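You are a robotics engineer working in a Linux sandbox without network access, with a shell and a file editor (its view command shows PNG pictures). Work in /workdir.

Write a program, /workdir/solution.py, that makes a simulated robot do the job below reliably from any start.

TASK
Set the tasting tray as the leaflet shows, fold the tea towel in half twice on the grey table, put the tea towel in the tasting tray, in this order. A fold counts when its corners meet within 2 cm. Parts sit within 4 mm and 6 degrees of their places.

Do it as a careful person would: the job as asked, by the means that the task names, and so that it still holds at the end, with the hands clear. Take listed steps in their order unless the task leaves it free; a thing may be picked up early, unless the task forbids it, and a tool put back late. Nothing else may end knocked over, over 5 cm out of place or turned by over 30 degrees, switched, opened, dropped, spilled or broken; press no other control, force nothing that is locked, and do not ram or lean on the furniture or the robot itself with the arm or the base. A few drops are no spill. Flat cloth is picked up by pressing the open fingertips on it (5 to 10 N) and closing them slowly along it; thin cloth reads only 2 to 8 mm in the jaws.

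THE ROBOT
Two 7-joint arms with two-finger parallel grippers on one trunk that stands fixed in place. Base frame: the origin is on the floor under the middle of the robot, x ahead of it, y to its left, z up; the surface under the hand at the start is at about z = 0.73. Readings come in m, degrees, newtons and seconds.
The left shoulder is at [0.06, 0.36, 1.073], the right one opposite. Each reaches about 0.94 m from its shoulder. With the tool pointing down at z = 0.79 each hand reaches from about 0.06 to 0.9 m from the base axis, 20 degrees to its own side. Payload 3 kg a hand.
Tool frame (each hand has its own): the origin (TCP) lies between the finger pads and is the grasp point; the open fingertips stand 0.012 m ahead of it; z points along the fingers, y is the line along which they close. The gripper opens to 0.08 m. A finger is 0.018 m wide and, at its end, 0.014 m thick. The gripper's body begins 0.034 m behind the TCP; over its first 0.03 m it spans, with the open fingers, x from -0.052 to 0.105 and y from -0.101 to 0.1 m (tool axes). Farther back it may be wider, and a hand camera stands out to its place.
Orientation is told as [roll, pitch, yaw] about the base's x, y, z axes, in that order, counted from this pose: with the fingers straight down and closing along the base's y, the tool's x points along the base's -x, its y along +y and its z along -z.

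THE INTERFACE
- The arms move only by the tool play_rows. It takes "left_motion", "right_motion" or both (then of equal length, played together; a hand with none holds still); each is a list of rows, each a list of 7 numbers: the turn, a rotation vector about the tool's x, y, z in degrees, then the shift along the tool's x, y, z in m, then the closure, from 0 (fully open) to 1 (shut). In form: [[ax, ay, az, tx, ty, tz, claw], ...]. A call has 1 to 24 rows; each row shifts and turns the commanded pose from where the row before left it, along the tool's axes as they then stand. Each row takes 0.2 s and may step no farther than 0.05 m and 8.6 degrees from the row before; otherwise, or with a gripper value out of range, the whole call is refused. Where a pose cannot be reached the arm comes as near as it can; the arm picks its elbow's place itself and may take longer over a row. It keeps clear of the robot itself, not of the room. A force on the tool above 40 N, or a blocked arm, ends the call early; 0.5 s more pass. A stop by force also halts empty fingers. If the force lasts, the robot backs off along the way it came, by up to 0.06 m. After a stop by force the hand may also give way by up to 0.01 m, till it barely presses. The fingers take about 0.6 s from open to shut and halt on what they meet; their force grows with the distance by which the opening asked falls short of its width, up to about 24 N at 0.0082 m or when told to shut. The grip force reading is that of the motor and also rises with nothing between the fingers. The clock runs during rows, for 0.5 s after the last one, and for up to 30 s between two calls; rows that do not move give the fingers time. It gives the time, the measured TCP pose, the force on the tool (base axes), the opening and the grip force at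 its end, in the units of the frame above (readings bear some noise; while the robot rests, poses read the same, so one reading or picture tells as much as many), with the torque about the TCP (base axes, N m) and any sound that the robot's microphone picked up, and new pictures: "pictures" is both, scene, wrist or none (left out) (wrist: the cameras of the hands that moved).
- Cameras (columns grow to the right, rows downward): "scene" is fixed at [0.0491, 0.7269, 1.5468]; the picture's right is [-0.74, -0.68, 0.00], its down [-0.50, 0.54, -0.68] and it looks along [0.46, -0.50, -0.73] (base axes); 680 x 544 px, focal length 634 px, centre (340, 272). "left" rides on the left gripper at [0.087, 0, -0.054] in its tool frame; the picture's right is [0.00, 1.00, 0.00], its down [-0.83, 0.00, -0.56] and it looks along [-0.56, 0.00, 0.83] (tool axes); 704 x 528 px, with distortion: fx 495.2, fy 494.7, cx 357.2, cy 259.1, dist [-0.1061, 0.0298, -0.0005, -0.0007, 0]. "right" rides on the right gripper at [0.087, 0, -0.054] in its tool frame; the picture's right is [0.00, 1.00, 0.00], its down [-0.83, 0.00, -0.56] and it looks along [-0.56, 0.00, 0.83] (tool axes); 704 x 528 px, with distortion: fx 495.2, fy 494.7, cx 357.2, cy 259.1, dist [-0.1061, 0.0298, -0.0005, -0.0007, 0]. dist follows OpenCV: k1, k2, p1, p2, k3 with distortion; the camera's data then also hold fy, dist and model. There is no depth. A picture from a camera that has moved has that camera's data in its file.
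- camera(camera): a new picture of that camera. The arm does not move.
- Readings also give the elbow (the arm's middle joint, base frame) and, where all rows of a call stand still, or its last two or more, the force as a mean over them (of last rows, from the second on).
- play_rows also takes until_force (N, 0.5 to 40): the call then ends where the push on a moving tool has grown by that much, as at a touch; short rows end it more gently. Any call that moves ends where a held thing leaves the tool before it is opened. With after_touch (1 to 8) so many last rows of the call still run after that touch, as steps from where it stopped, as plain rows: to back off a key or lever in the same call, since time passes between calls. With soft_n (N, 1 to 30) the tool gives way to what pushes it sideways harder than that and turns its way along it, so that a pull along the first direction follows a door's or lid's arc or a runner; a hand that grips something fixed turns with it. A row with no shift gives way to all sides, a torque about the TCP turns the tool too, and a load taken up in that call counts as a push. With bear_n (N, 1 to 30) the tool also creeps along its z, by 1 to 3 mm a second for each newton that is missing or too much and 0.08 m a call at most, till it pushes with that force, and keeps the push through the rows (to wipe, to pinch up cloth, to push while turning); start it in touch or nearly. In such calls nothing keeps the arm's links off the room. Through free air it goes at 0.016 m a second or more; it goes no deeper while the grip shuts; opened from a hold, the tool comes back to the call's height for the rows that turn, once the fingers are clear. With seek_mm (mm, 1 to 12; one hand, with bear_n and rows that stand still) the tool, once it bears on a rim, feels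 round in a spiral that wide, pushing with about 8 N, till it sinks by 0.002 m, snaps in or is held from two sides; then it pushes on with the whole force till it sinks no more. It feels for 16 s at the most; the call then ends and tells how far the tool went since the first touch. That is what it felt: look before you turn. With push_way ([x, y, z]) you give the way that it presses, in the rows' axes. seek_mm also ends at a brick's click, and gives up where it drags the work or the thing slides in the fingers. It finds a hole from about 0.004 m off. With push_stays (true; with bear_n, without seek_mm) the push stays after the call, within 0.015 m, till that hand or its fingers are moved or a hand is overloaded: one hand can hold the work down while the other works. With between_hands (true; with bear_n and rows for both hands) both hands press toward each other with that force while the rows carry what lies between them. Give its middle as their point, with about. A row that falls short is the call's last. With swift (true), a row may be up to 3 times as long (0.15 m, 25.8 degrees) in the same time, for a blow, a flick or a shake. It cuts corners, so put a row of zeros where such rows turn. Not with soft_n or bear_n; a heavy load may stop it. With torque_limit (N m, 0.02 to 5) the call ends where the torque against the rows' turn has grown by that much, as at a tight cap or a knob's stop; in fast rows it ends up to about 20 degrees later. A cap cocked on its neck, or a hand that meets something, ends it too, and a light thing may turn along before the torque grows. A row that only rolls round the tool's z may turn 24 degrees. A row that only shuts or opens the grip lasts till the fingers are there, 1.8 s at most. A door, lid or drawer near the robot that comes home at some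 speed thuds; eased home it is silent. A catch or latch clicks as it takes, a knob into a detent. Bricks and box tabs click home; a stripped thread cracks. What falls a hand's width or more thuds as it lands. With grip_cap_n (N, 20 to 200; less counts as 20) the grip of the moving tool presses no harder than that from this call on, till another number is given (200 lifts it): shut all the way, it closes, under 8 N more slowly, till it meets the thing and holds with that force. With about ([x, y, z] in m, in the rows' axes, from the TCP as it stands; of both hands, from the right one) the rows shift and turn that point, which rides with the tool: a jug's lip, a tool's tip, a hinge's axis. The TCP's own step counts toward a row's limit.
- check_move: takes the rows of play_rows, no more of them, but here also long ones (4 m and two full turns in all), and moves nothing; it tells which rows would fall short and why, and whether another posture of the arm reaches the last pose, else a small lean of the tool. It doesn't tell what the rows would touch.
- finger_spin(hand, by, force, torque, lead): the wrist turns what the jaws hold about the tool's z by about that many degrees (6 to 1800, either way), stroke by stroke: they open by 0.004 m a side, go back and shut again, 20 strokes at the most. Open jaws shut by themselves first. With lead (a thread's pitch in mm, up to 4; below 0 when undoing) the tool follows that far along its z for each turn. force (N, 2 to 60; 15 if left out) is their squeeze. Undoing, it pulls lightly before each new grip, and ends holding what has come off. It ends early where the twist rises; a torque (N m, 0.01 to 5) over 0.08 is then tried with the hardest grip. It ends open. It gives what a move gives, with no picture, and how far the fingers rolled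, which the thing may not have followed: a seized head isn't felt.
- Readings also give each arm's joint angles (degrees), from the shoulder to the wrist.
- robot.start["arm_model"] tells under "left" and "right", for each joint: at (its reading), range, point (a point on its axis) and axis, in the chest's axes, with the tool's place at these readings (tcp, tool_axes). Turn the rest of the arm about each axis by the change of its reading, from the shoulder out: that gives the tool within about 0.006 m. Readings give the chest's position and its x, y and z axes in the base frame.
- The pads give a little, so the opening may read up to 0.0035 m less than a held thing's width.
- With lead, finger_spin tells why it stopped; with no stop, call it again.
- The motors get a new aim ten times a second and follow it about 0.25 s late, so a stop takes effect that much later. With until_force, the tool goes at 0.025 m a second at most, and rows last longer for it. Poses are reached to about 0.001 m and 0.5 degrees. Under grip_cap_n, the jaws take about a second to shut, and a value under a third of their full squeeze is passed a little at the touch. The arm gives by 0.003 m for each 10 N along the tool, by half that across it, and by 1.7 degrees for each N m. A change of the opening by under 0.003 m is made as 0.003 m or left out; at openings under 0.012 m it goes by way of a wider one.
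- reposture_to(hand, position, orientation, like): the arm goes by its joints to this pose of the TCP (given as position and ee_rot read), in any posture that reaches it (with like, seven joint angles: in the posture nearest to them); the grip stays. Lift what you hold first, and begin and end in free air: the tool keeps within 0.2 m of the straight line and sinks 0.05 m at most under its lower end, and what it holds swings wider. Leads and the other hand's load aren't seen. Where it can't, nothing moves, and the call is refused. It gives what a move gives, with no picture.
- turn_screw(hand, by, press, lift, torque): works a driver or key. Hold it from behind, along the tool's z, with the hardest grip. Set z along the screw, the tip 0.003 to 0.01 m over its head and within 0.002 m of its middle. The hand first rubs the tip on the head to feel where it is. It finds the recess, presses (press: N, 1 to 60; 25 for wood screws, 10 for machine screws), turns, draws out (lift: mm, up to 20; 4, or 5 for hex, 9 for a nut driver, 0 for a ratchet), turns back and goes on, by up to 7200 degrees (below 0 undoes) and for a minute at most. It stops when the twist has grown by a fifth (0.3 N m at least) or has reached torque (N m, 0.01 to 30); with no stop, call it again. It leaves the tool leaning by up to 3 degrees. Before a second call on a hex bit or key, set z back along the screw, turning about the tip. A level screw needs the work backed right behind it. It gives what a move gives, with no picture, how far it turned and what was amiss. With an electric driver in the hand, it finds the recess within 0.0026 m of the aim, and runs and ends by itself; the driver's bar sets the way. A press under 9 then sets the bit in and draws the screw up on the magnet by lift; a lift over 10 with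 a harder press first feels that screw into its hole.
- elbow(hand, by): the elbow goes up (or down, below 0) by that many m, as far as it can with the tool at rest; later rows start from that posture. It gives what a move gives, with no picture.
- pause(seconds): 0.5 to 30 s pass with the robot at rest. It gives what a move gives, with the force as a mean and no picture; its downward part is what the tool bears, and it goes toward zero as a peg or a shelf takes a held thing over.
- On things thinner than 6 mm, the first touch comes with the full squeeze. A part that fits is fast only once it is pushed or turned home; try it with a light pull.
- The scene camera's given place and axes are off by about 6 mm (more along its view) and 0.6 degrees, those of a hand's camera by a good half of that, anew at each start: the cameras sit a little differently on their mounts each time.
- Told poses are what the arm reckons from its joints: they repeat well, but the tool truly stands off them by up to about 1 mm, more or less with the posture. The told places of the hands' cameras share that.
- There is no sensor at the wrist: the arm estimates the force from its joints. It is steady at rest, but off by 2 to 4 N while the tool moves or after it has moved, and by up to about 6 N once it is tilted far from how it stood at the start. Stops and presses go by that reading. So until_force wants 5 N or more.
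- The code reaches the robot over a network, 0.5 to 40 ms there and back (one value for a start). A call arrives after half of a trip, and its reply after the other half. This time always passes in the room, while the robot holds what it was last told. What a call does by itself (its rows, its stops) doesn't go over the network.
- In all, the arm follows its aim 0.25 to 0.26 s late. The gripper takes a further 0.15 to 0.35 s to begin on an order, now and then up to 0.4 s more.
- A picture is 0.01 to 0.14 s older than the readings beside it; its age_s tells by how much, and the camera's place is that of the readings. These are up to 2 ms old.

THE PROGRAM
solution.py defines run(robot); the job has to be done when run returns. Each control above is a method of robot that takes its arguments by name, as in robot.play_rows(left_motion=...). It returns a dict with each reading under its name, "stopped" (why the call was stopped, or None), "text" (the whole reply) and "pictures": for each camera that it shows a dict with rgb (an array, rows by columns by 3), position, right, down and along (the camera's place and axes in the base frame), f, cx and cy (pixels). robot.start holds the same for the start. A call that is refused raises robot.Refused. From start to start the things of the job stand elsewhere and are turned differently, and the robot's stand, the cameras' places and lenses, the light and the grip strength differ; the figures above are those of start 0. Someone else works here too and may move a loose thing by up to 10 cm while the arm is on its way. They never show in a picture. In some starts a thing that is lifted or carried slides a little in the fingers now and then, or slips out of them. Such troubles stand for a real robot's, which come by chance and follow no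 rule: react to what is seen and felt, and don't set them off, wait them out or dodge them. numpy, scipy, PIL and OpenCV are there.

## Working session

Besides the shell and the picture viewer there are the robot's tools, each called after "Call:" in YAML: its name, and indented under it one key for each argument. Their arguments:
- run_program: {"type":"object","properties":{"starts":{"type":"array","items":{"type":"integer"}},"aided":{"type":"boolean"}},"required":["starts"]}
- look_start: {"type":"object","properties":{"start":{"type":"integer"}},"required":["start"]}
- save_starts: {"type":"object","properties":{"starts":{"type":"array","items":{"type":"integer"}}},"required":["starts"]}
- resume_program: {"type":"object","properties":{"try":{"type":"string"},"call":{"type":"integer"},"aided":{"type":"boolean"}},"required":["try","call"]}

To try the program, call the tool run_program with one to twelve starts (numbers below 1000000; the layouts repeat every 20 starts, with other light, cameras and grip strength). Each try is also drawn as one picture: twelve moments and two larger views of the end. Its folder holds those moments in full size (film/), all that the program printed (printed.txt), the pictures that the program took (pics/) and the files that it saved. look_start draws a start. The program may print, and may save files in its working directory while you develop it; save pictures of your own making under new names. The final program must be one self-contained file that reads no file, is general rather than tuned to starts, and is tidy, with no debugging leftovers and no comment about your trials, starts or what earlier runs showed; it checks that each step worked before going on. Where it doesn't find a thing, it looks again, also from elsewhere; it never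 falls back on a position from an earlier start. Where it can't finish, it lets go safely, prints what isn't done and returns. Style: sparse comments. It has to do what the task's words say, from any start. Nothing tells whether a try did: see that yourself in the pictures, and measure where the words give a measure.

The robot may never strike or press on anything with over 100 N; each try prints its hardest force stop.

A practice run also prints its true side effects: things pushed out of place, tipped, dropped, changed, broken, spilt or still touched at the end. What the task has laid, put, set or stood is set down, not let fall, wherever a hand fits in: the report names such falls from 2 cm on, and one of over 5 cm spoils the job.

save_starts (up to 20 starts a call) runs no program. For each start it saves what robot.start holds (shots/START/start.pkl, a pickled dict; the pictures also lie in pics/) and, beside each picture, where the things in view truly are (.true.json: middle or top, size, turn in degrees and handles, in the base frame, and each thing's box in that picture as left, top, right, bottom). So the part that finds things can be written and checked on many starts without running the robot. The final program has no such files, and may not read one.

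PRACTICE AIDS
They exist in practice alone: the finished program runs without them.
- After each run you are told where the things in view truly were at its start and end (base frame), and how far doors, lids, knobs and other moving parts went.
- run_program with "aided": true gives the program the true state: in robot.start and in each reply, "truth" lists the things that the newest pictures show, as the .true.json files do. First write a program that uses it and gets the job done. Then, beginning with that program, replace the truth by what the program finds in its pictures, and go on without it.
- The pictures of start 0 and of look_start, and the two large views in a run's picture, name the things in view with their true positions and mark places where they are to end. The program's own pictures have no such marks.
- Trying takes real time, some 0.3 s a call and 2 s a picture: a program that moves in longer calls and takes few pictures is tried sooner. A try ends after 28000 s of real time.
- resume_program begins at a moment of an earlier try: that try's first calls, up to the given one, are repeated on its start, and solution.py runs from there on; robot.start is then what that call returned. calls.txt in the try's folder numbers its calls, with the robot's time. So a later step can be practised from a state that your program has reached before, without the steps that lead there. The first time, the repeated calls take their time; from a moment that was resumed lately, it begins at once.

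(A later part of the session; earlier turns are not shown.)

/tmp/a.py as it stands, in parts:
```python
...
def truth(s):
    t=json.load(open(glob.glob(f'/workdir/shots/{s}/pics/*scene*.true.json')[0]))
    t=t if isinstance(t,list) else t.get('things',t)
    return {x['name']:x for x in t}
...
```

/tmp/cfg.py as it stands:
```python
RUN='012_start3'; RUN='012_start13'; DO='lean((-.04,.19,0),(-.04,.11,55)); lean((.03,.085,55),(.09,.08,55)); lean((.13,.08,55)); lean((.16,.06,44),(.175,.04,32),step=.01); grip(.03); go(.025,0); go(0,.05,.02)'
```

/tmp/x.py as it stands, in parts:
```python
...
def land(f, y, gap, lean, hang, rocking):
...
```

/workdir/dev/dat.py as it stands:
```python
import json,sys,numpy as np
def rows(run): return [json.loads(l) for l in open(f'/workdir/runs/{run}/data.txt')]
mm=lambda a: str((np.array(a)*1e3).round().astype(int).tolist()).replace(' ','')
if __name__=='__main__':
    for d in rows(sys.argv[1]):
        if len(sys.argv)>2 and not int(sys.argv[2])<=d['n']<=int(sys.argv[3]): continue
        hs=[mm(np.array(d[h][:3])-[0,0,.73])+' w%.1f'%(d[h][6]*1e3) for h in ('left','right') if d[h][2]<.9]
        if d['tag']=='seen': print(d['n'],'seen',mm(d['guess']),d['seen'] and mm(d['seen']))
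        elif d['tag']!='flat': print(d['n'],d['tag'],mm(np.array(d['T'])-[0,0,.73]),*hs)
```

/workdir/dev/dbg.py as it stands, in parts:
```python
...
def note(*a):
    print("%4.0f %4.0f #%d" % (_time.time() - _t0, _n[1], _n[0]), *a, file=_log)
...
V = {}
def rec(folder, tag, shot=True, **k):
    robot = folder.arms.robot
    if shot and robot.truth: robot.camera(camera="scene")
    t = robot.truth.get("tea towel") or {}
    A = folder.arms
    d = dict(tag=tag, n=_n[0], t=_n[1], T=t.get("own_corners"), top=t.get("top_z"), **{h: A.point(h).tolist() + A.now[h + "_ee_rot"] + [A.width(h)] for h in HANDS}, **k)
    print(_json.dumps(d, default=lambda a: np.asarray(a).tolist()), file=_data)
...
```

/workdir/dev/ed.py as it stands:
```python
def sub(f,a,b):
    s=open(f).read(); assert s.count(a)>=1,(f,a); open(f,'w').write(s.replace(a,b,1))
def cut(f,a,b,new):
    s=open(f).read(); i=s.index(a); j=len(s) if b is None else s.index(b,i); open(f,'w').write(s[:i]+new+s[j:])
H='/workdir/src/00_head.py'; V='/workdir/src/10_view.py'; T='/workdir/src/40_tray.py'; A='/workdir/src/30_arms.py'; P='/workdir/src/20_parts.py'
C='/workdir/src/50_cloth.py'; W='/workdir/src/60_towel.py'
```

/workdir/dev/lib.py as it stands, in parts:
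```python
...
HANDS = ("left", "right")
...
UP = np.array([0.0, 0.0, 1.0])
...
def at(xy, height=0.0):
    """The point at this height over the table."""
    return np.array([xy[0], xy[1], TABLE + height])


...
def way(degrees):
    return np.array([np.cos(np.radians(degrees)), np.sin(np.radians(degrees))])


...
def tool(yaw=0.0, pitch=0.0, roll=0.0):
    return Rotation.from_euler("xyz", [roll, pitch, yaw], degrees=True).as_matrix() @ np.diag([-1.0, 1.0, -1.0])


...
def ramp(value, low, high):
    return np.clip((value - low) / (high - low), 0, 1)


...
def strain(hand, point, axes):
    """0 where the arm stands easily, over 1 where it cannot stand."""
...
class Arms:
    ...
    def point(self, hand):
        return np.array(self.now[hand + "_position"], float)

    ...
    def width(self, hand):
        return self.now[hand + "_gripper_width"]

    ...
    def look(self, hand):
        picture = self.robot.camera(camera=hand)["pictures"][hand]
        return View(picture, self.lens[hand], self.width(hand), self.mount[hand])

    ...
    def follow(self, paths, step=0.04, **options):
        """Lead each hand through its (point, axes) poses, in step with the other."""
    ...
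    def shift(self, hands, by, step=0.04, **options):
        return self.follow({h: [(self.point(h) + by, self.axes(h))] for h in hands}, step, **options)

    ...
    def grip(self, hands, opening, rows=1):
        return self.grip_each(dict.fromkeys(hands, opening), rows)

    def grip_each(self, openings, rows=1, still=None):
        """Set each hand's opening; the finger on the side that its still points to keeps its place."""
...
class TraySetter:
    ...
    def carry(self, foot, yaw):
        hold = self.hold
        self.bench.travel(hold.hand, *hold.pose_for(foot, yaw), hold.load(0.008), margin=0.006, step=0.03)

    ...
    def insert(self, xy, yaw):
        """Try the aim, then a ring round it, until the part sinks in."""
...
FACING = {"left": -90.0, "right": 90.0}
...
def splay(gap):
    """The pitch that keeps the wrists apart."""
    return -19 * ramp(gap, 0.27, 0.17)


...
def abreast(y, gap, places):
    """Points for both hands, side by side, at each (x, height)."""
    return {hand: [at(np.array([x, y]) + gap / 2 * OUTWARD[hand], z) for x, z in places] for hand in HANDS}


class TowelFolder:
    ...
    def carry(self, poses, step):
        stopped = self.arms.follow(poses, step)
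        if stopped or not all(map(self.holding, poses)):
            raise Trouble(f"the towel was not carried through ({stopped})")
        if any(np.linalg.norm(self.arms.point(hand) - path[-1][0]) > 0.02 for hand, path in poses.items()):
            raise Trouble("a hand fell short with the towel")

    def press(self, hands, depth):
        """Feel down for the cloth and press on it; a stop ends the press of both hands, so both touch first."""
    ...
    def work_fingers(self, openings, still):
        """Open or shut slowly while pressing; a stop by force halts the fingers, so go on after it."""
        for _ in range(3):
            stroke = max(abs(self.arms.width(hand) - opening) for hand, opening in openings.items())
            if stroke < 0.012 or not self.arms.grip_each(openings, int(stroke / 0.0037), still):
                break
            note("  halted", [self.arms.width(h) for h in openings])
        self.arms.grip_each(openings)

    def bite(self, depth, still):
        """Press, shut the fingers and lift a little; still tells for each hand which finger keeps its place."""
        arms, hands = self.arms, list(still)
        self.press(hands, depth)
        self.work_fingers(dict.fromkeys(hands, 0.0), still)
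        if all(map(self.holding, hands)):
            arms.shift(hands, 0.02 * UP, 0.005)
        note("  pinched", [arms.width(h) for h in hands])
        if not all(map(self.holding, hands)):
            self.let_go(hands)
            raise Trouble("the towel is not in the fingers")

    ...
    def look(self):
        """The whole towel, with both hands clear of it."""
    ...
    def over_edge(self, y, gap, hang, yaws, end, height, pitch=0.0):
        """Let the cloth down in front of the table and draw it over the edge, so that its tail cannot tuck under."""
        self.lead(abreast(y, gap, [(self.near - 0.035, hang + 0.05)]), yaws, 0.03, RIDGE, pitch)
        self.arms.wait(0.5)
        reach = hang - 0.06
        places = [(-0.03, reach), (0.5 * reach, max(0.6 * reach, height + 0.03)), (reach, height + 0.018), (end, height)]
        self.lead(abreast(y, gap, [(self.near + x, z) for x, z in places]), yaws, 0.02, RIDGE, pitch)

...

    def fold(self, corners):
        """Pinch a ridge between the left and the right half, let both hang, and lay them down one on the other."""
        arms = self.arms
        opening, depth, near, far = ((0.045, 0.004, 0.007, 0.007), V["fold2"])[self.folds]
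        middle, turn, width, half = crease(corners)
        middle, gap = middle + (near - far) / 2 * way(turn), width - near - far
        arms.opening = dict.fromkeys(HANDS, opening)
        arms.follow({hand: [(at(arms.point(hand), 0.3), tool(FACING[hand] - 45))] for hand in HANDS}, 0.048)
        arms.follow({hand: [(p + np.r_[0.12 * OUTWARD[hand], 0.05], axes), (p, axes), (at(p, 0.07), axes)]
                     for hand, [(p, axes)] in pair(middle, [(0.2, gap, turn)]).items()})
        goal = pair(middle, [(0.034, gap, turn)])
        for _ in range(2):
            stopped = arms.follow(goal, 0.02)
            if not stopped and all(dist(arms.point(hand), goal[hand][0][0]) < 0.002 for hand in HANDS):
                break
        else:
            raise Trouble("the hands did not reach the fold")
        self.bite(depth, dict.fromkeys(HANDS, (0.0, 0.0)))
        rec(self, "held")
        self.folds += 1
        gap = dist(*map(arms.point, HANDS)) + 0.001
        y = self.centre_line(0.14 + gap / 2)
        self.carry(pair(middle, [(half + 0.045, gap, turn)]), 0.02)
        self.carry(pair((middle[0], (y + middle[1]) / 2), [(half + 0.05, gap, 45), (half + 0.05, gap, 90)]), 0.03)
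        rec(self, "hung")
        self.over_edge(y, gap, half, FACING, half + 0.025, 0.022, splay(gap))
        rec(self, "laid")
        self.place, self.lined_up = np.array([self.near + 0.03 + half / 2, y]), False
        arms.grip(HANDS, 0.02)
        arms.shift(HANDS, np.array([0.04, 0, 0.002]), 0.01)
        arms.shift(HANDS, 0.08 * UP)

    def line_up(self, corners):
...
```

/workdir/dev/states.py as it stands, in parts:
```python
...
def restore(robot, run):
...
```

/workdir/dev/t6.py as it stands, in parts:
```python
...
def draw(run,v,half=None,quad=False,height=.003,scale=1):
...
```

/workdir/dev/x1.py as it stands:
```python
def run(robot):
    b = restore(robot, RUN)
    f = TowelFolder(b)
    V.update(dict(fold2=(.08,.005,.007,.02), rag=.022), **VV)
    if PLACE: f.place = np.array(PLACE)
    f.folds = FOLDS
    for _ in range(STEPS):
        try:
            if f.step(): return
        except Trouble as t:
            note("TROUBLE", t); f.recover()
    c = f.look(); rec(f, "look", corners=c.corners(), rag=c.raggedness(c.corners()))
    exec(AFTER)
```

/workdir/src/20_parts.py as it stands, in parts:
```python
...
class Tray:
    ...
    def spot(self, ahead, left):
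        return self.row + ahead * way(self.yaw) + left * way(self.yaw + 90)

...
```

```bash
cd /workdir
cat > /tmp/e.py <<'E'
import sys; sys.path.insert(0,'dev')
from ed import *
sub(W,'''        self.over_edge(y, gap, half, FACING, half + 0.025, 0.022, splay(gap))
        rec(self, "laid")
        self.place, self.lined_up = np.array([self.near + 0.03 + half / 2, y]), False
        arms.grip(HANDS, 0.02)
        arms.shift(HANDS, np.array([0.04, 0, 0.002]), 0.01)
        arms.shift(HANDS, 0.08 * UP)
''','''        self.draw(y, gap, [(-0.04, half + 0.045, 0), (-0.04, half - 0.035, lean)])
        self.draw(y, gap, [(0.03, half * 0.58, lean), (half * 0.62, 0.08, lean), (half - 0.015, 0.08, lean)])
        self.draw(y, gap, [(half + 0.015, 0.06, 0.8 * lean), (half + 0.03, 0.04, 0.58 * lean)], 0.01)
        rec(self, "laid")
        self.place, self.lined_up = np.array([self.near + 0.03 + half / 2, y]), False
        arms.grip(HANDS, 0.03)
        arms.shift(HANDS, np.array([0.025, 0, 0]), 0.005)
        arms.shift(HANDS, 0.05 * UP, 0.02)
''')
sub(W,'''        opening, depth, near, far = ((0.045, 0.004, 0.007, 0.007), V["fold2"])[self.folds]
''','''        opening, near, far, lean = (V["fold1"], V["fold2"])[self.folds]
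''')
sub(W,'''        self.bite(depth, dict.fromkeys(HANDS, (0.0, 0.0)))
''','''        self.bite(0.004, dict.fromkeys(HANDS, (0.0, 0.0)))
''')
sub(W,'''    def fold(self, corners):
''','''    def draw(self, y, gap, places, step=0.02):
        """Carry the fold through each (x from the table's edge, height, lean), leaning as nearly so as the arms allow."""
        poses = {hand: [] for hand in HANDS}
        for x, height, wish in places:
            points = {hand: path[0] for hand, path in abreast(y, gap, [(self.near + x, height)]).items()}

            def axes(hand, lean):
                return Rotation.from_euler("y", lean, degrees=True).as_matrix() @ tool(FACING[hand], splay(gap))

            lean = min(range(-20, 60), key=lambda a: abs(a - wish) / 100 + ramp(max(strain(h, points[h], axes(h, a)) for h in HANDS), 0.7, 3) * 20)
            note("   lean", wish, lean)
            for hand in HANDS:
                poses[hand].append((points[hand], axes(hand, lean)))
        self.carry(poses, step)

    def fold(self, corners):
''')
sub(W,'''        """Open or shut slowly while pressing; a stop by force halts the fingers, so go on after it."""
        for _ in range(3):
            stroke = max(abs(self.arms.width(hand) - opening) for hand, opening in openings.items())
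            if stroke < 0.012 or not self.arms.grip_each(openings, int(stroke / 0.0037), still):
                break
            note("  halted", [self.arms.width(h) for h in openings])
        self.arms.grip_each(openings)
''','''        """Open or shut slowly while pressing; a stop by force halts the fingers, so go on after it."""
        if still is None:
            self.arms.grip_each(dict.fromkeys(openings, 0.018))
        for _ in range(3 if still else 0):
            stroke = max(abs(self.arms.width(hand) - opening) for hand, opening in openings.items())
            if stroke < 0.012 or not self.arms.grip_each(openings, int(stroke / 0.0037), still):
                break
            note("  halted", [self.arms.width(h) for h in openings])
        self.arms.grip_each(openings)
''')
sub(W,'''        arms, hands = self.arms, list(still)
        self.press(hands, depth)
        self.work_fingers(dict.fromkeys(hands, 0.0), still)
''','''        arms, hands = self.arms, list(still)
        self.press(hands, depth)
        self.work_fingers(dict.fromkeys(hands, 0.0), still if np.any(list(still.values())) else None)
''')
E
python3 /tmp/e.py; sed -i 's/V.update(dict(fold2=(.08,.005,.007,.02), rag=.022), \*\*VV)/V.update(dict(fold1=(.045,.007,.007,0), fold2=(.08,.007,.016,55), rag=.022), **VV)/' dev/x1.py
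./mk dev/dbg.py; cat > /tmp/k.py <<'E'
import sys; sys.path.insert(0,'dev')
from lib import *
for near,right in ((.215,-.21),(.265,-.21),(.315,-.31),(.365,-.36),(.415,-.16),(.415,-.36),(.465,-.26)):
  for half,gap in ((.22,.28),(.146,.2)):
    y=max(right+.14+gap/2, np.interp(near,(.25,.47),(-.02,.08))); out=[]
    lean=55
    for x,h,w in [(-0.04, half + 0.045, 0), (-0.04, half - 0.035, lean),(0.03, half * 0.58, lean), (half * 0.62, 0.08, lean), (half - 0.015, 0.08, lean),(half + 0.015, 0.06, 0.8 * lean), (half + 0.03, 0.04, 0.58 * lean)]:
        P={k:p[0] for k,p in abreast(y,gap,[(near+x,h)]).items()}
        ax=lambda k,a: Rotation.from_euler("y",a,degrees=True).as_matrix()@tool(FACING[k],splay(gap))
        l=min(range(-20,60),key=lambda a: abs(a-w)/100+ramp(max(strain(k,P[k],ax(k,a)) for k in HANDS),.7,3)*20)
        out.append((l,round(max(strain(k,P[k],ax(k,l)) for k in HANDS),1)))
    print(near,right,half,round(y,2),' '.join('%d/%.1f'%o for o in out))
E
python3 /tmp/k.py
```

```text
0.215 -0.21 0.22 0.07 35/0.7 55/0.4 55/0.0 55/0.0 55/0.0 44/0.0 32/0.0
0.215 -0.21 0.146 0.03 45/0.7 55/0.2 55/0.0 55/0.0 55/0.0 44/0.0 32/0.0
0.265 -0.21 0.22 0.07 19/0.7 55/0.0 55/0.0 55/0.0 55/0.0 44/0.0 32/0.0
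0.265 -0.21 0.146 0.03 29/0.7 55/0.0 55/0.0 55/0.0 55/0.0 44/0.0 32/0.0
0.315 -0.31 0.22 0.01 0/0.5 55/0.0 55/0.0 55/0.0 55/0.0 44/0.0 32/0.0
0.315 -0.31 0.146 0.01 10/0.7 55/0.0 55/0.0 55/0.0 55/0.0 44/0.0 32/0.0
0.365 -0.36 0.22 0.03 0/0.3 55/0.0 55/0.0 55/0.0 55/0.5 44/0.4 32/0.0
0.365 -0.36 0.146 0.03 1/0.7 55/0.0 55/0.0 55/0.0 55/0.0 44/0.0 32/0.0
0.415 -0.16 0.22 0.12 0/0.2 55/0.0 55/0.0 54/0.7 36/0.7 27/0.7 23/0.7
0.415 -0.16 0.146 0.08 0/0.4 55/0.0 55/0.0 55/0.0 55/0.2 44/0.2 32/0.0
0.415 -0.36 0.22 0.06 0/0.0 55/0.0 55/0.0 55/0.3 43/0.7 34/0.7 30/0.7
0.415 -0.36 0.146 0.06 0/0.3 55/0.0 55/0.0 55/0.0 55/0.1 44/0.0 32/0.0
0.465 -0.26 0.22 0.08 0/0.0 55/0.0 55/0.0 46/0.7 27/0.7 19/0.7 15/0.7
0.465 -0.26 0.146 0.08 0/0.0 55/0.0 55/0.0 55/0.3 51/0.7 41/0.7 32/0.5
```

```bash
cd /workdir; cat s3; grep -n "LOOK" runs/077_start13/log.txt | cut -c1-250; tail -2 runs/077_start13/solution.py; ./rs 012_start13 4 'PLACE=(.54,.03); FOLDS=0; VV=dict(fold1=(.045,.007,.007,55)); TowelFolder.crimped=property(lambda s: True, lambda s,v: None); TowelFolder.pulls=property(lambda s: 3, lambda s,v: None)'
```

```text
#!/bin/bash
cd /workdir; a=""; for r in "$@"; do echo $r; grep -v mount runs/${r}_start13/log.txt | cut -c11-210; done
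3:   3  411 #4 LOOK 0 area 0.1317 True [299. 449. 294. 441.] [535. 535.] rag 5 T[[692,254,4],[398,238,1],[419,-204,2],[712,-191,1]] o1.00 S533/533
8:  69  458 #29 LOOK 1 area 0.0665 True [225. 300. 222. 297.] [373. 372.] rag 5 T[[403,174,6],[410,-120,2],[410,-120,1],[409,175,3]] o0.51 S295/295
14: 155  516 #61 LOOK 1 area 0.0103 True [ 58.  98. 145. 106.] [127. 146.] rag 28 T[[432,-453,17],[497,-484,18],[392,-290,1],[442,-246,1]] o0.23 S245/244
25: 374  631 #115 LOOK 0 area 0.0598 True [ 40. 424. 210. 481.] [423. 499.] rag 22 T[[437,68,2],[426,280,38],[555,-108,4],[426,-210,14]] o0.45 S491/490
34: 500  712 #157 LOOK 0 area 0.0685 True [ 77. 389. 190. 446.] [421. 448.] rag 52 T[[451,4,27],[341,3,-9],[567,133,4],[598,341,1]] o0.52 S425/425
def _j(s,b): _i(s,b); s.crimped=True
TowelFolder.__init__=_j
```

Call:
resume_program:
  try: "070_start13"
  call: 285
  aided: true

```text
start 13: the program ran to its end; ended at 568 s after 79 calls; force stops 0; side effects: none; picture: runs/096_start13/film.png
truly, at the start (base frame, m): tasting cup middle [0.458, -0.245, 0.763], turned -105.0 degrees; infuser basket middle [0.634, -0.314, 0.757], turned -176.0 degrees; cup lid middle [0.48, -0.127, 0.743], turned 46.0 degrees; sand timer middle [0.566, -0.193, 0.772], turned -79.0 degrees; leaf caddy middle [0.663, -0.226, 0.753], turned -167.0 degrees; caddy lid middle [0.694, -0.091, 0.742], turned 133.0 degrees; tea towel middle [0.547, 0.088, 0.75], its own corners [[0.422, 0.097, 0.731], [0.505, 0.045, 0.731], [0.7, 0.125, 0.731], [0.571, 0.022, 0.735]], 19% lying open; grey table top [0.68, -0.135, 0.73], turned -90.0 degrees; tasting tray top [0.643, -0.465, 0.736], turned -90.0 degrees; tasting tray middle [0.595, -0.465, 0.744], turned -90.0 degrees
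truly, at the end (base frame, m): tasting cup middle [0.458, -0.399, 0.769], turned -105.0 degrees; infuser basket middle [0.458, -0.399, 0.787], turned -175.0 degrees; cup lid middle [0.458, -0.4, 0.821], turned 46.0 degrees; sand timer middle [0.458, -0.474, 0.778], turned -159.0 degrees; leaf caddy middle [0.457, -0.537, 0.759], turned 142.0 degrees; caddy lid middle [0.457, -0.537, 0.787], turned -158.0 degrees; tea towel middle [0.631, -0.466, 0.741], its own corners [[0.529, -0.399, 0.746], [0.533, -0.382, 0.742], [0.531, -0.393, 0.74], [0.536, -0.387, 0.746]], 25% lying open; grey table top [0.68, -0.135, 0.73], turned -90.0 degrees; tasting tray top [0.643, -0.465, 0.736], turned -90.0 degrees
```

```bash
cd /workdir; ./s3 096; python3 dev/dat.py 096_start13 | cut -c1-220
```

```text
096
#4 LOOK 0 area 0.1317 True [299. 449. 295. 441.] [535. 535.] rag 5 T[[692,254,4],[398,238,1],[419,-204,2],[712,-191,1]] o1.00 S533/533
#10    press [(14.1, 7), (14.4, 10)]
#13   pinched [0.0026, 0.0026]
#17    lean 0 0
#17    lean 55 55
#18    lean 55 55
#18    lean 55 55
#18    lean 55 55
#19    lean 44.0 44
#19    lean 31.9 32
#27 LOOK 1 area 0.0659 True [222. 298. 221. 298.] [372. 372.] rag 6 T[[410,177,6],[411,-117,3],[408,-117,1],[409,178,3]] o0.51 S295/295
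#33    press [(15.7, 9), (16.7, 10)]
#36   pinched [0.0037, 0.0044]
#40    lean 0 1
#40    lean 55 55
#41    lean 55 55
#41    lean 55 55
#41    lean 55 55
#42    lean 44.0 44
#42    lean 31.9 32
#50 LOOK 2 area 0.0332 True [147. 224. 151. 228.] [271. 271.] rag 11 T[[432,-78,9],[436,-75,2],[433,-77,4],[423,-71,8]] o0.27 S15/14
#55    press [(16.4, 4)]
#57    slid [-0.3  3.6  5.2]
#61 LOOK 2 area 0.0348 True [247. 149. 242. 150.] [287. 287.] rag 20 T[[525,-170,9],[528,-173,2],[526,-171,4],[532,-161,8]] o0.25 S14/13
#66    press [(15.6, 10)]
#69   pinched [0.0037]
4 look [[692,254,4],[398,238,1],[419,-204,2],[712,-191,1]]
14 held [[694,236,4],[399,220,1],[416,-184,2],[710,-173,1]] [697,33,30] w2.6 [416,19,30] w2.6
17 hung [[563,173,50],[555,-117,54],[556,-120,51],[565,171,51]]
21 laid [[408,177,6],[411,-117,3],[408,-117,1],[408,178,3]] [618,174,40] w2.6 [618,-109,40] w2.2
27 look [[410,177,6],[411,-117,3],[408,-117,1],[409,178,3]]
37 held [[409,145,6],[409,-83,3],[406,-83,1],[409,145,3]] [615,29,32] w3.7 [417,30,33] w4.4
40 hung [[504,-78,71],[535,-72,79],[529,-77,73],[507,-75,66]]
44 laid [[431,-77,9],[436,-75,2],[433,-78,4],[423,-71,8]] [544,132,40] w3.3 [544,-68,40] w4.4
50 look [[432,-78,9],[436,-75,2],[433,-77,4],[423,-71,8]]
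61 look [[525,-170,9],[528,-173,2],[526,-171,4],[532,-161,8]]
70 held [[524,-172,9],[525,-174,2],[522,-172,4],[528,-162,8]] [650,-272,32] w3.7
79 look [[529,-399,16],[533,-382,12],[531,-393,10],[536,-387,16]]
```

View /workdir/runs/096_start13/film.png

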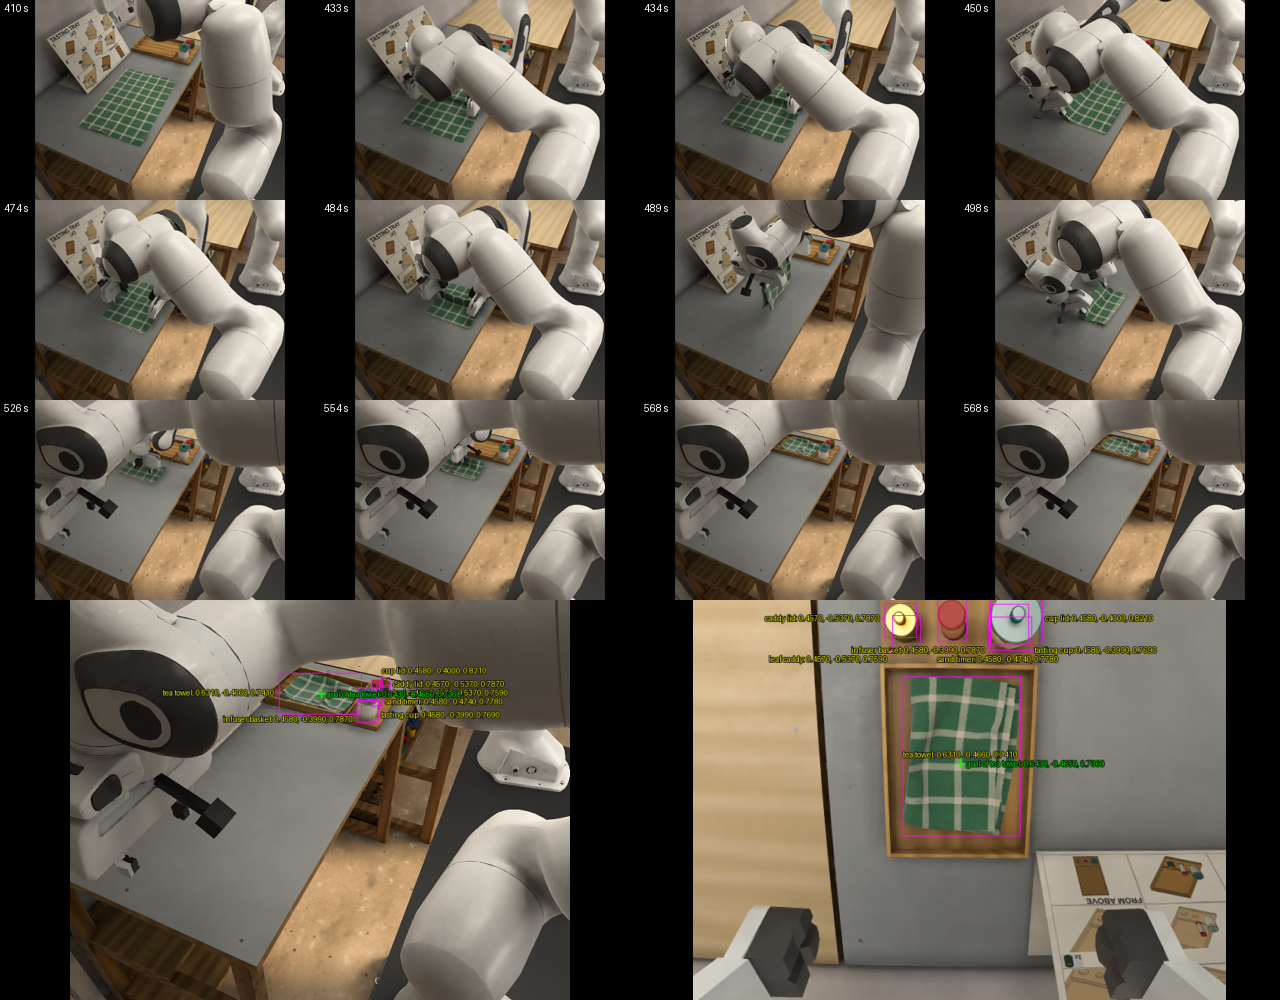

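```bash
cd /workdir; cp -r src bak/src_096; cat > dev/xt.py <<'E'
def run(robot):
    b = restore(robot, RUN); f = TowelFolder(b); A = f.arms; tray = b.tray
    def tell(tag):
        A.look("right"); A.robot.camera(camera="scene"); T = A.robot.truth["tea towel"]; t = np.array(T["own_corners"])
        note(tag, (t.mean(0) * 1e3).round(), ((t - t.mean(0)) * 1e3).round().astype(int).tolist(), "max %.0f" % (1e3 * max(np.linalg.norm(p - q) for p in t for q in t)), "w%.1f" % (A.width("right") * 1e3), (A.point("right") * 1e3).round())
    def lead(*pl, step=.015):
        st = A.follow({"right": [(at(tray.spot(0.185, l), h), Rotation.from_euler("x", d, degrees=True).as_matrix() @ tool(tray.yaw)) for l, h, d in pl]}, step); tell((pl[-1], st))
    def off():
        A.grip(["right"], 0.025); tell("open")
        A.shift(["right"], np.r_[0.018 * way(tray.yaw - 90), 0.004], 0.006); A.shift(["right"], 0.07 * UP, 0.02); tell("off")
    exec(DO)
E
./rx dev/xt.py "RUN='012_start13'; DO='tell(0); [lead(p) for p in ((.18,.09,0),(.12,.09,0),(.08,.08,0),(.03,.07,0),(-.01,.05,0),(-.05,.03,0))]; off()'"; grep -n "WALL\b" src/20_parts.py | head -3; sed -n 350,358p runs/096_start13/calls.txt | cut -c1-150
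```

```text
3:DECK, FLOOR, WALL = 0.016, 0.006, 0.028
350 547.3 s play_rows
351 548.0 s play_rows
352 551.1 s play_rows
353 551.9 s play_rows
354 554.1 s play_rows
355 554.1 s camera
356 559.1 s play_rows
357 560.2 s play_rows
358 561.5 s play_rows
```

Call:
resume_program:
  try: "096_start13"
  call: 355
  aided: true

```text
start 13: the program ran to its end; ended at 566 s after 29 calls; force stops 0; side effects: none; picture: runs/097_start13/film.png
truly, at the start (base frame, m): tasting cup middle [0.458, -0.245, 0.763], turned -105.0 degrees; infuser basket middle [0.634, -0.314, 0.757], turned -176.0 degrees; cup lid middle [0.48, -0.127, 0.743], turned 46.0 degrees; sand timer middle [0.566, -0.193, 0.772], turned -79.0 degrees; leaf caddy middle [0.663, -0.226, 0.753], turned -167.0 degrees; caddy lid middle [0.694, -0.091, 0.742], turned 133.0 degrees; tea towel middle [0.547, 0.088, 0.75], its own corners [[0.422, 0.097, 0.731], [0.505, 0.045, 0.731], [0.7, 0.125, 0.731], [0.571, 0.022, 0.735]], 19% lying open; grey table top [0.68, -0.135, 0.73], turned -90.0 degrees; tasting tray top [0.643, -0.465, 0.736], turned -90.0 degrees; tasting tray middle [0.595, -0.465, 0.744], turned -90.0 degrees
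truly, at the end (base frame, m): tasting cup middle [0.458, -0.399, 0.769], turned -105.0 degrees; infuser basket middle [0.458, -0.399, 0.787], turned -175.0 degrees; cup lid middle [0.458, -0.4, 0.821], turned 46.0 degrees; sand timer middle [0.458, -0.474, 0.778], turned -159.0 degrees; leaf caddy middle [0.457, -0.537, 0.759], turned 142.0 degrees; caddy lid middle [0.457, -0.537, 0.787], turned -158.0 degrees; tea towel middle [0.632, -0.466, 0.741], its own corners [[0.529, -0.399, 0.746], [0.534, -0.381, 0.743], [0.532, -0.392, 0.74], [0.537, -0.387, 0.746]], 25% lying open; grey table top [0.68, -0.135, 0.73], turned -90.0 degrees; tasting tray top [0.643, -0.465, 0.736], turned -90.0 degrees; tasting tray middle [0.595, -0.465, 0.744], turned -90.0 degrees
```

```bash
cd /workdir; ./s3 097; cat s4; ls runs/097_start13/pics | head -30 | tr '\n' ' '
```

```text
097
#4 0 [ 525. -170.  736.] [[-1, -2, 3], [0, -4, -4], [-3, -2, -2], [3, 8, 2]] max 14 w3.7 [ 650. -272.  762.]
#7 ((0.18, 0.09, 0), None) [ 529. -212.  735.] [[-1, -2, 3], [0, -5, -4], [-3, -3, -2], [3, 9, 2]] max 15 w3.7 [ 645. -286.  819.]
#10 ((0.12, 0.09, 0), None) [ 530. -268.  734.] [[-1, -2, 2], [1, -5, -4], [-2, -3, -2], [4, 9, 2]] max 15 w3.7 [ 645. -344.  821.]
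#13 ((0.08, 0.08, 0), None) [ 531. -289.  734.] [[-1, -2, 2], [-1, -3, -4], [-3, -2, -2], [4, 8, 2]] max 13 w3.7 [ 645. -386.  810.]
#16 ((0.03, 0.07, 0), None) [ 534. -320.  739.] [[-1, -4, 10], [-1, 3, -7], [-2, -5, -3], [5, 6, 1]] max 18 w3.7 [ 643. -436.  800.]
#19 ((-0.01, 0.05, 0), None) [ 534. -368.  763.] [[-3, -3, -3], [1, 3, 3], [-1, 0, -5], [4, 1, 4]] max 11 w3.7 [ 643. -475.  780.]
#22 ((-0.05, 0.03, 0), None) [ 533. -390.  744.] [[-3, -9, 2], [1, 9, -1], [-1, -3, -4], [4, 3, 2]] max 18 w3.7 [ 643. -515.  760.]
#25 open [ 533. -390.  744.] [[-3, -9, 2], [1, 9, -1], [-1, -3, -4], [4, 3, 2]] max 18 w24.8 [ 643. -516.  760.]
#29 off [ 533. -390.  744.] [[-4, -9, 2], [1, 9, -1], [-1, -2, -4], [4, 3, 2]] max 19 w24.8 [ 643. -533.  834.]
#!/bin/bash
# s4 count cols scale runs...
cd /workdir; k=$1; c=$2; s=$3; shift 3; ./s3 "$@"; a=""; for r in "$@"; do n=$(grep " camera {" runs/${r}_start13/trace.txt | grep -v scene | cut -d' ' -f1 | tr -d '#' | tail -$k | paste -sd,); a="$a ${r}_start13@$n"; done; python3 dev/pics.py $s $c $a
405_scene.json 405_scene.png 406_left.json 406_left.png 407_right.json 407_right.png 408_right.json 408_right.png 409_scene.json 409_scene.png 411_right.json 411_right.png 412_scene.json 412_scene.png 414_right.json 414_right.png 415_scene.json 415_scene.png 417_right.json 417_right.png 418_scene.json 418_scene.png 420_right.json 420_right.png 421_scene.json 421_scene.png 423_right.json 423_right.png 424_scene.json 424_scene.png 
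```

```bash
cd /workdir; python3 - <<'E'
from PIL import Image
import glob
fs=sorted(glob.glob('runs/097_start13/pics/*_scene.png'))[1:]
rs=sorted(glob.glob('runs/097_start13/pics/*_right.png'))[1:]
im=Image.new('RGB',(1500,1000))
for k,i in enumerate([0,3,4,5,6,8]):
    a=Image.open(fs[i]).crop((250,30,450,190)).resize((500,400),Image.LANCZOS).crop((0,50,500,300)); im.paste(a,((k%3)*500,(k//3)*500))
    b=Image.open(rs[i]).crop((102,230,602,480)); im.paste(b,((k%3)*500,(k//3)*500+250))
im.save('view/a.png')
E
```

```text
(no output)
```

View /workdir/view/a.png

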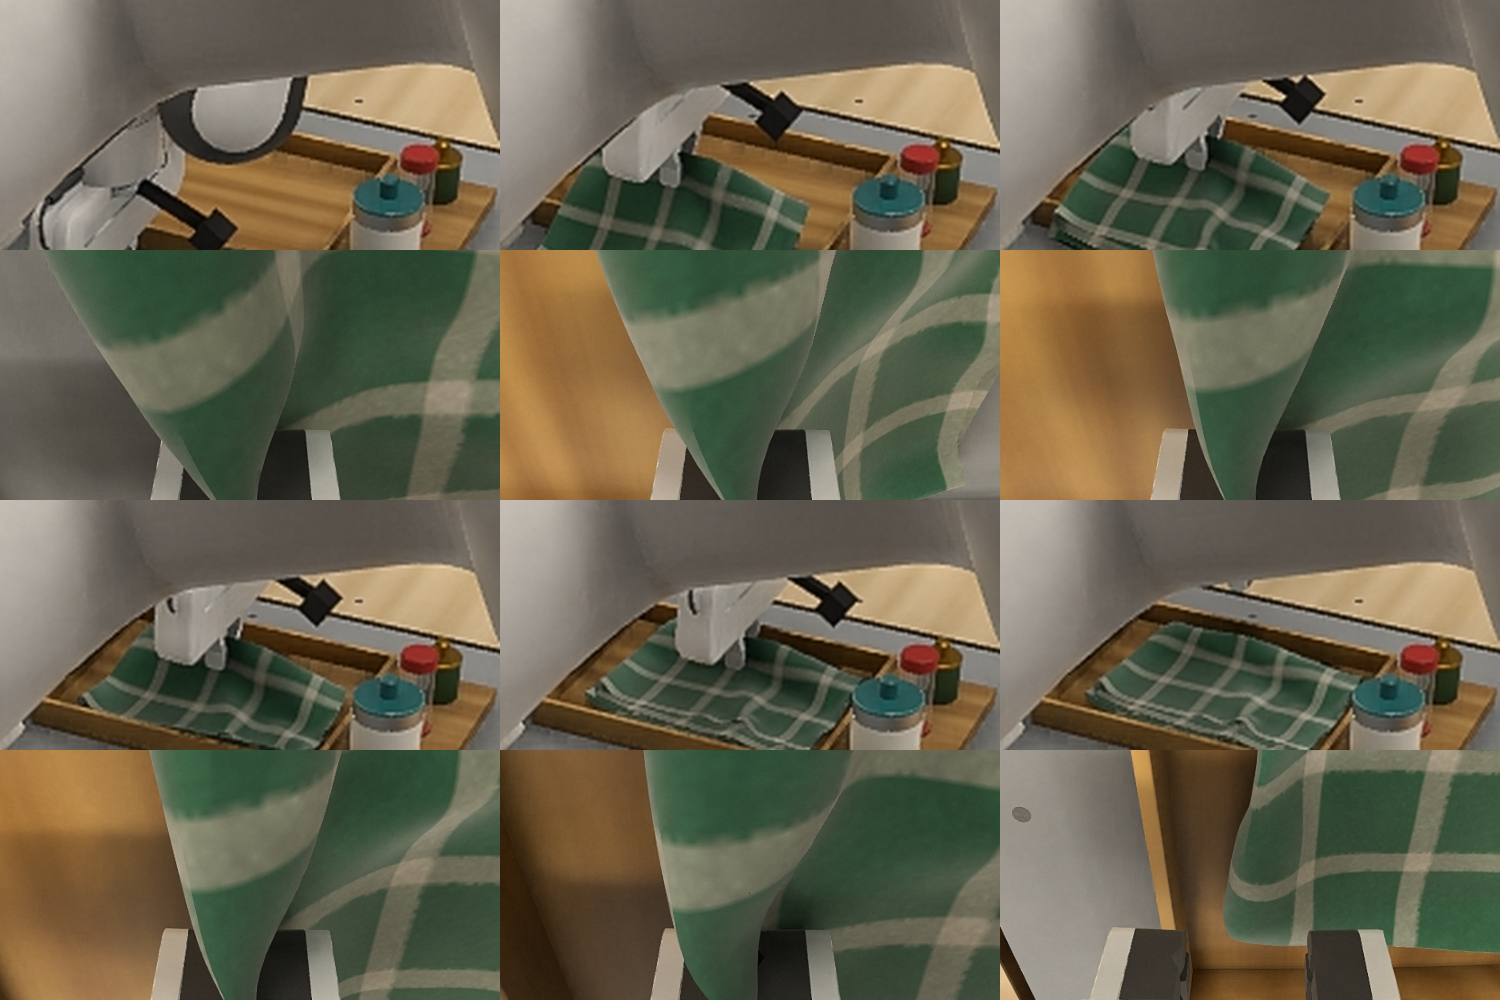

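```bash
cd /workdir; ./rx dev/xt.py "RUN='012_start13'; DO='[lead(p) for p in ((.21,.1,0),(.16,.14,0),(.08,.135,0),(.03,.11,0),(-.015,.075,0),(-.05,.03,0))]; off()'"
```

```text
(no output)
```

Call:
resume_program:
  try: "096_start13"
  call: 355
  aided: true

```text
start 13: the program ran to its end; ended at 567 s after 27 calls; force stops 0; side effects: none; picture: runs/098_start13/film.png
truly, at the start (base frame, m): tasting cup middle [0.458, -0.245, 0.763], turned -105.0 degrees; infuser basket middle [0.634, -0.314, 0.757], turned -176.0 degrees; cup lid middle [0.48, -0.127, 0.743], turned 46.0 degrees; sand timer middle [0.566, -0.193, 0.772], turned -79.0 degrees; leaf caddy middle [0.663, -0.226, 0.753], turned -167.0 degrees; caddy lid middle [0.694, -0.091, 0.742], turned 133.0 degrees; tea towel middle [0.547, 0.088, 0.75], its own corners [[0.422, 0.097, 0.731], [0.505, 0.045, 0.731], [0.7, 0.125, 0.731], [0.571, 0.022, 0.735]], 19% lying open; grey table top [0.68, -0.135, 0.73], turned -90.0 degrees; tasting tray top [0.643, -0.465, 0.736], turned -90.0 degrees; tasting tray middle [0.595, -0.465, 0.744], turned -90.0 degrees
truly, at the end (base frame, m): tasting cup middle [0.458, -0.399, 0.769], turned -105.0 degrees; infuser basket middle [0.458, -0.399, 0.787], turned -175.0 degrees; cup lid middle [0.458, -0.4, 0.821], turned 46.0 degrees; sand timer middle [0.458, -0.474, 0.778], turned -159.0 degrees; leaf caddy middle [0.457, -0.537, 0.759], turned 142.0 degrees; caddy lid middle [0.457, -0.537, 0.787], turned -158.0 degrees; tea towel middle [0.636, -0.463, 0.746], its own corners [[0.54, -0.398, 0.744], [0.574, -0.383, 0.74], [0.554, -0.39, 0.737], [0.552, -0.384, 0.753]], 23% lying open; grey table top [0.68, -0.135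, 0.73], turned -90.0 degrees; tasting tray top [0.643, -0.465, 0.736], turned -90.0 degrees; tasting tray middle [0.595, -0.465, 0.744], turned -90.0 degrees
```

```bash
cd /workdir; ./s3 098;  ./rx dev/xt.py "RUN='012_start13'; DO='[lead(p) for p in ((.2,.1,0),(.12,.1,45),(.08,.1,45),(.03,.095,45),(-.02,.09,45),(-.05,.04,10))]; off()'"; python3 -c "
import sys; sys.path.insert(0,'dev')
from lib import *
print((Rotation.from_euler('x',45,degrees=True).as_matrix()@tool(0))[:,2])"
```

```text
098
#5 ((0.21, 0.1, 0), None) [ 528. -191.  734.] [[-1, -1, 2], [0, -5, -3], [-3, -3, -1], [3, 9, 2]] max 15 w3.7 [ 645. -256.  829.]
#8 ((0.16, 0.14, 0), None) [ 555. -299.  731.] [[3, 5, 1], [2, -15, 0], [-5, -9, 0], [1, 18, 0]] max 33 w3.7 [ 645. -304.  870.]
#11 ((0.08, 0.135, 0), None) [ 553. -326.  734.] [[0, 2, 7], [2, -7, -3], [-8, -10, -3], [6, 15, 1]] max 28 w3.7 [ 645. -385.  865.]
#14 ((0.03, 0.11, 0), None) [ 562. -332.  742.] [[-7, 1, 5], [0, -2, -1], [2, -12, -9], [4, 14, 5]] max 30 w3.7 [ 643. -435.  839.]
#17 ((-0.015, 0.075, 0), None) [ 558. -368.  749.] [[-18, -5, -1], [18, 1, 1], [4, 0, -12], [-6, 4, 13]] max 37 w3.7 [ 643. -480.  805.]
#20 ((-0.05, 0.03, 0), None) [ 558. -388.  745.] [[-14, -8, 1], [16, 4, -3], [0, -2, -8], [-1, 5, 9]] max 33 w3.7 [ 643. -515.  761.]
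#23 open [ 556. -388.  744.] [[-15, -9, 1], [18, 5, -3], [0, -2, -7], [-3, 5, 9]] max 36 w24.8 [ 642. -515.  760.]
#27 off [ 555. -389.  744.] [[-15, -9, 0], [19, 6, -4], [-1, -1, -7], [-3, 5, 9]] max 37 w24.8 [ 643. -533.  834.]
[ 0.          0.70710678 -0.70710678]
```

Call:
resume_program:
  try: "096_start13"
  call: 355
  aided: true

```text
start 13: the program ran to its end; ended at 567 s after 27 calls; force stops 0; side effects: none; picture: runs/099_start13/film.png
truly, at the start (base frame, m): tasting cup middle [0.458, -0.245, 0.763], turned -105.0 degrees; infuser basket middle [0.634, -0.314, 0.757], turned -176.0 degrees; cup lid middle [0.48, -0.127, 0.743], turned 46.0 degrees; sand timer middle [0.566, -0.193, 0.772], turned -79.0 degrees; leaf caddy middle [0.663, -0.226, 0.753], turned -167.0 degrees; caddy lid middle [0.694, -0.091, 0.742], turned 133.0 degrees; tea towel middle [0.547, 0.088, 0.75], its own corners [[0.422, 0.097, 0.731], [0.505, 0.045, 0.731], [0.7, 0.125, 0.731], [0.571, 0.022, 0.735]], 19% lying open; grey table top [0.68, -0.135, 0.73], turned -90.0 degrees; tasting tray top [0.643, -0.465, 0.736], turned -90.0 degrees; tasting tray middle [0.595, -0.465, 0.744], turned -90.0 degrees
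truly, at the end (base frame, m): tasting cup middle [0.458, -0.399, 0.769], turned -105.0 degrees; infuser basket middle [0.458, -0.399, 0.787], turned -175.0 degrees; cup lid middle [0.458, -0.4, 0.821], turned 46.0 degrees; sand timer middle [0.458, -0.474, 0.778], turned -159.0 degrees; leaf caddy middle [0.457, -0.537, 0.759], turned 142.0 degrees; caddy lid middle [0.457, -0.537, 0.787], turned -158.0 degrees; tea towel middle [0.635, -0.464, 0.746], its own corners [[0.525, -0.41, 0.74], [0.581, -0.375, 0.737], [0.546, -0.387, 0.737], [0.531, -0.394, 0.747]], 24% lying open; grey table top [0.68, -0.135, 0.73], turned -90.0 degrees; tasting tray top [0.643, -0.465, 0.736], turned -90.0 degrees; tasting tray middle [0.595, -0.465, 0.744], turned -90.0 degrees
```

```bash
cd /workdir; ./s3 099;  ./rx dev/xt.py "RUN='012_start13'; DO='[lead(p) for p in ((.16,.072,0),(.10,.072,0),(.05,.055,0),(0,.04,0),(-.03,.032,0),(-.06,.03,0))]; off()'"
```

```text
099
#5 ((0.2, 0.1, 0), None) [ 528. -201.  734.] [[-1, -1, 3], [1, -5, -3], [-3, -3, -1], [3, 9, 2]] max 15 w3.7 [ 645. -265.  829.]
#8 ((0.12, 0.1, 45), None) [ 535. -264.  734.] [[-1, -3, 3], [0, -4, -3], [-3, -2, -2], [3, 10, 2]] max 15 w3.7 [ 645. -345.  831.]
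#11 ((0.08, 0.1, 45), None) [ 534. -296.  733.] [[-2, -6, 2], [2, -5, -2], [-4, 0, -1], [3, 11, 1]] max 18 w3.7 [ 644. -385.  830.]
#14 ((0.03, 0.095, 45), None) [ 534. -329.  742.] [[-6, -4, 9], [9, -10, -11], [-3, 3, -3], [0, 12, 5]] max 29 w3.7 [ 644. -436.  825.]
#17 ((-0.02, 0.09, 45), None) [ 550. -378.  742.] [[-23, -18, -2], [34, 11, 7], [6, 6, -5], [-16, 1, -1]] max 65 w3.7 [ 643. -485.  819.]
#20 ((-0.05, 0.04, 10), None) [ 546. -391.  741.] [[-20, -18, 0], [35, 16, -4], [0, 4, -4], [-14, -2, 7]] max 65 w3.7 [ 643. -516.  771.]
#23 open [ 546. -391.  740.] [[-21, -18, 0], [35, 16, -3], [0, 4, -3], [-14, -2, 7]] max 66 w24.8 [ 643. -515.  771.]
#27 off [ 546. -391.  740.] [[-21, -19, 0], [35, 16, -3], [0, 4, -3], [-15, -3, 7]] max 66 w24.8 [ 643. -533.  844.]
```

Call:
resume_program:
  try: "096_start13"
  call: 355
  aided: true

```text
start 13: the program ran to its end; ended at 566 s after 27 calls; force stops 0; side effects: none; picture: runs/100_start13/film.png
truly, at the start (base frame, m): tasting cup middle [0.458, -0.245, 0.763], turned -105.0 degrees; infuser basket middle [0.634, -0.314, 0.757], turned -176.0 degrees; cup lid middle [0.48, -0.127, 0.743], turned 46.0 degrees; sand timer middle [0.566, -0.193, 0.772], turned -79.0 degrees; leaf caddy middle [0.663, -0.226, 0.753], turned -167.0 degrees; caddy lid middle [0.694, -0.091, 0.742], turned 133.0 degrees; tea towel middle [0.547, 0.088, 0.75], its own corners [[0.422, 0.097, 0.731], [0.505, 0.045, 0.731], [0.7, 0.125, 0.731], [0.571, 0.022, 0.735]], 19% lying open; grey table top [0.68, -0.135, 0.73], turned -90.0 degrees; tasting tray top [0.643, -0.465, 0.736], turned -90.0 degrees; tasting tray middle [0.595, -0.465, 0.744], turned -90.0 degrees
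truly, at the end (base frame, m): tasting cup middle [0.46, -0.402, 0.769], turned -106.0 degrees; infuser basket middle [0.46, -0.402, 0.787], turned -176.0 degrees; cup lid middle [0.46, -0.402, 0.821], turned 45.0 degrees; sand timer middle [0.459, -0.476, 0.778], turned -160.0 degrees; leaf caddy middle [0.457, -0.54, 0.759], turned 141.0 degrees; caddy lid middle [0.457, -0.54, 0.787], turned -159.0 degrees; tea towel middle [0.634, -0.48, 0.741], its own corners [[0.538, -0.408, 0.746], [0.538, -0.393, 0.742], [0.539, -0.402, 0.74], [0.545, -0.398, 0.746]], 25% lying open; grey table top [0.68, -0.135, 0.73], turned -90.0 degrees; tasting tray top [0.644, -0.471, 0.736], turned -91.0 degrees; tasting tray middle [0.596, -0.47, 0.744], turned -91.0 degrees
```

```bash
cd /workdir; ./s3 100
```

```text
100
#5 ((0.16, 0.072, 0), None) [ 530. -210.  735.] [[-1, -2, 4], [0, -5, -4], [-3, -2, -2], [4, 8, 3]] max 15 w3.7 [ 644. -305.  802.]
#8 ((0.1, 0.072, 0), None) [ 533. -266.  736.] [[0, -2, 3], [0, -4, -4], [-3, -2, -3], [4, 8, 2]] max 14 w3.7 [ 645. -365.  803.]
#11 ((0.05, 0.055, 0), None) [ 541. -294.  734.] [[0, -5, 2], [-3, 4, -1], [-2, -3, -1], [6, 4, 2]] max 11 w3.7 [ 644. -416.  785.]
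#14 ((0, 0.04, 0), None) [ 540. -347.  772.] [[-1, -8, 1], [-1, 8, -2], [-1, -1, -6], [5, 0, 5]] max 16 w3.7 [ 645. -465.  770.]
#17 ((-0.03, 0.032, 0), None) [ 538. -371.  753.] [[-2, -4, -1], [-3, 4, 2], [-1, -1, -4], [4, 2, 3]] max 9 w3.7 [ 642. -495.  762.]
#20 ((-0.06, 0.03, 0), None) [ 538. -395.  743.] [[-2, -7, 2], [-3, 7, -1], [-1, -2, -3], [4, 2, 2]] max 14 w3.7 [ 643. -524.  760.]
#23 open [ 537. -396.  743.] [[-2, -8, 2], [-2, 7, -1], [-1, -2, -3], [5, 2, 2]] max 15 w24.8 [ 643. -525.  760.]
#27 off [ 540. -400.  743.] [[-2, -8, 3], [-2, 7, -1], [-1, -2, -3], [5, 2, 3]] max 16 w24.8 [ 643. -543.  834.]
```

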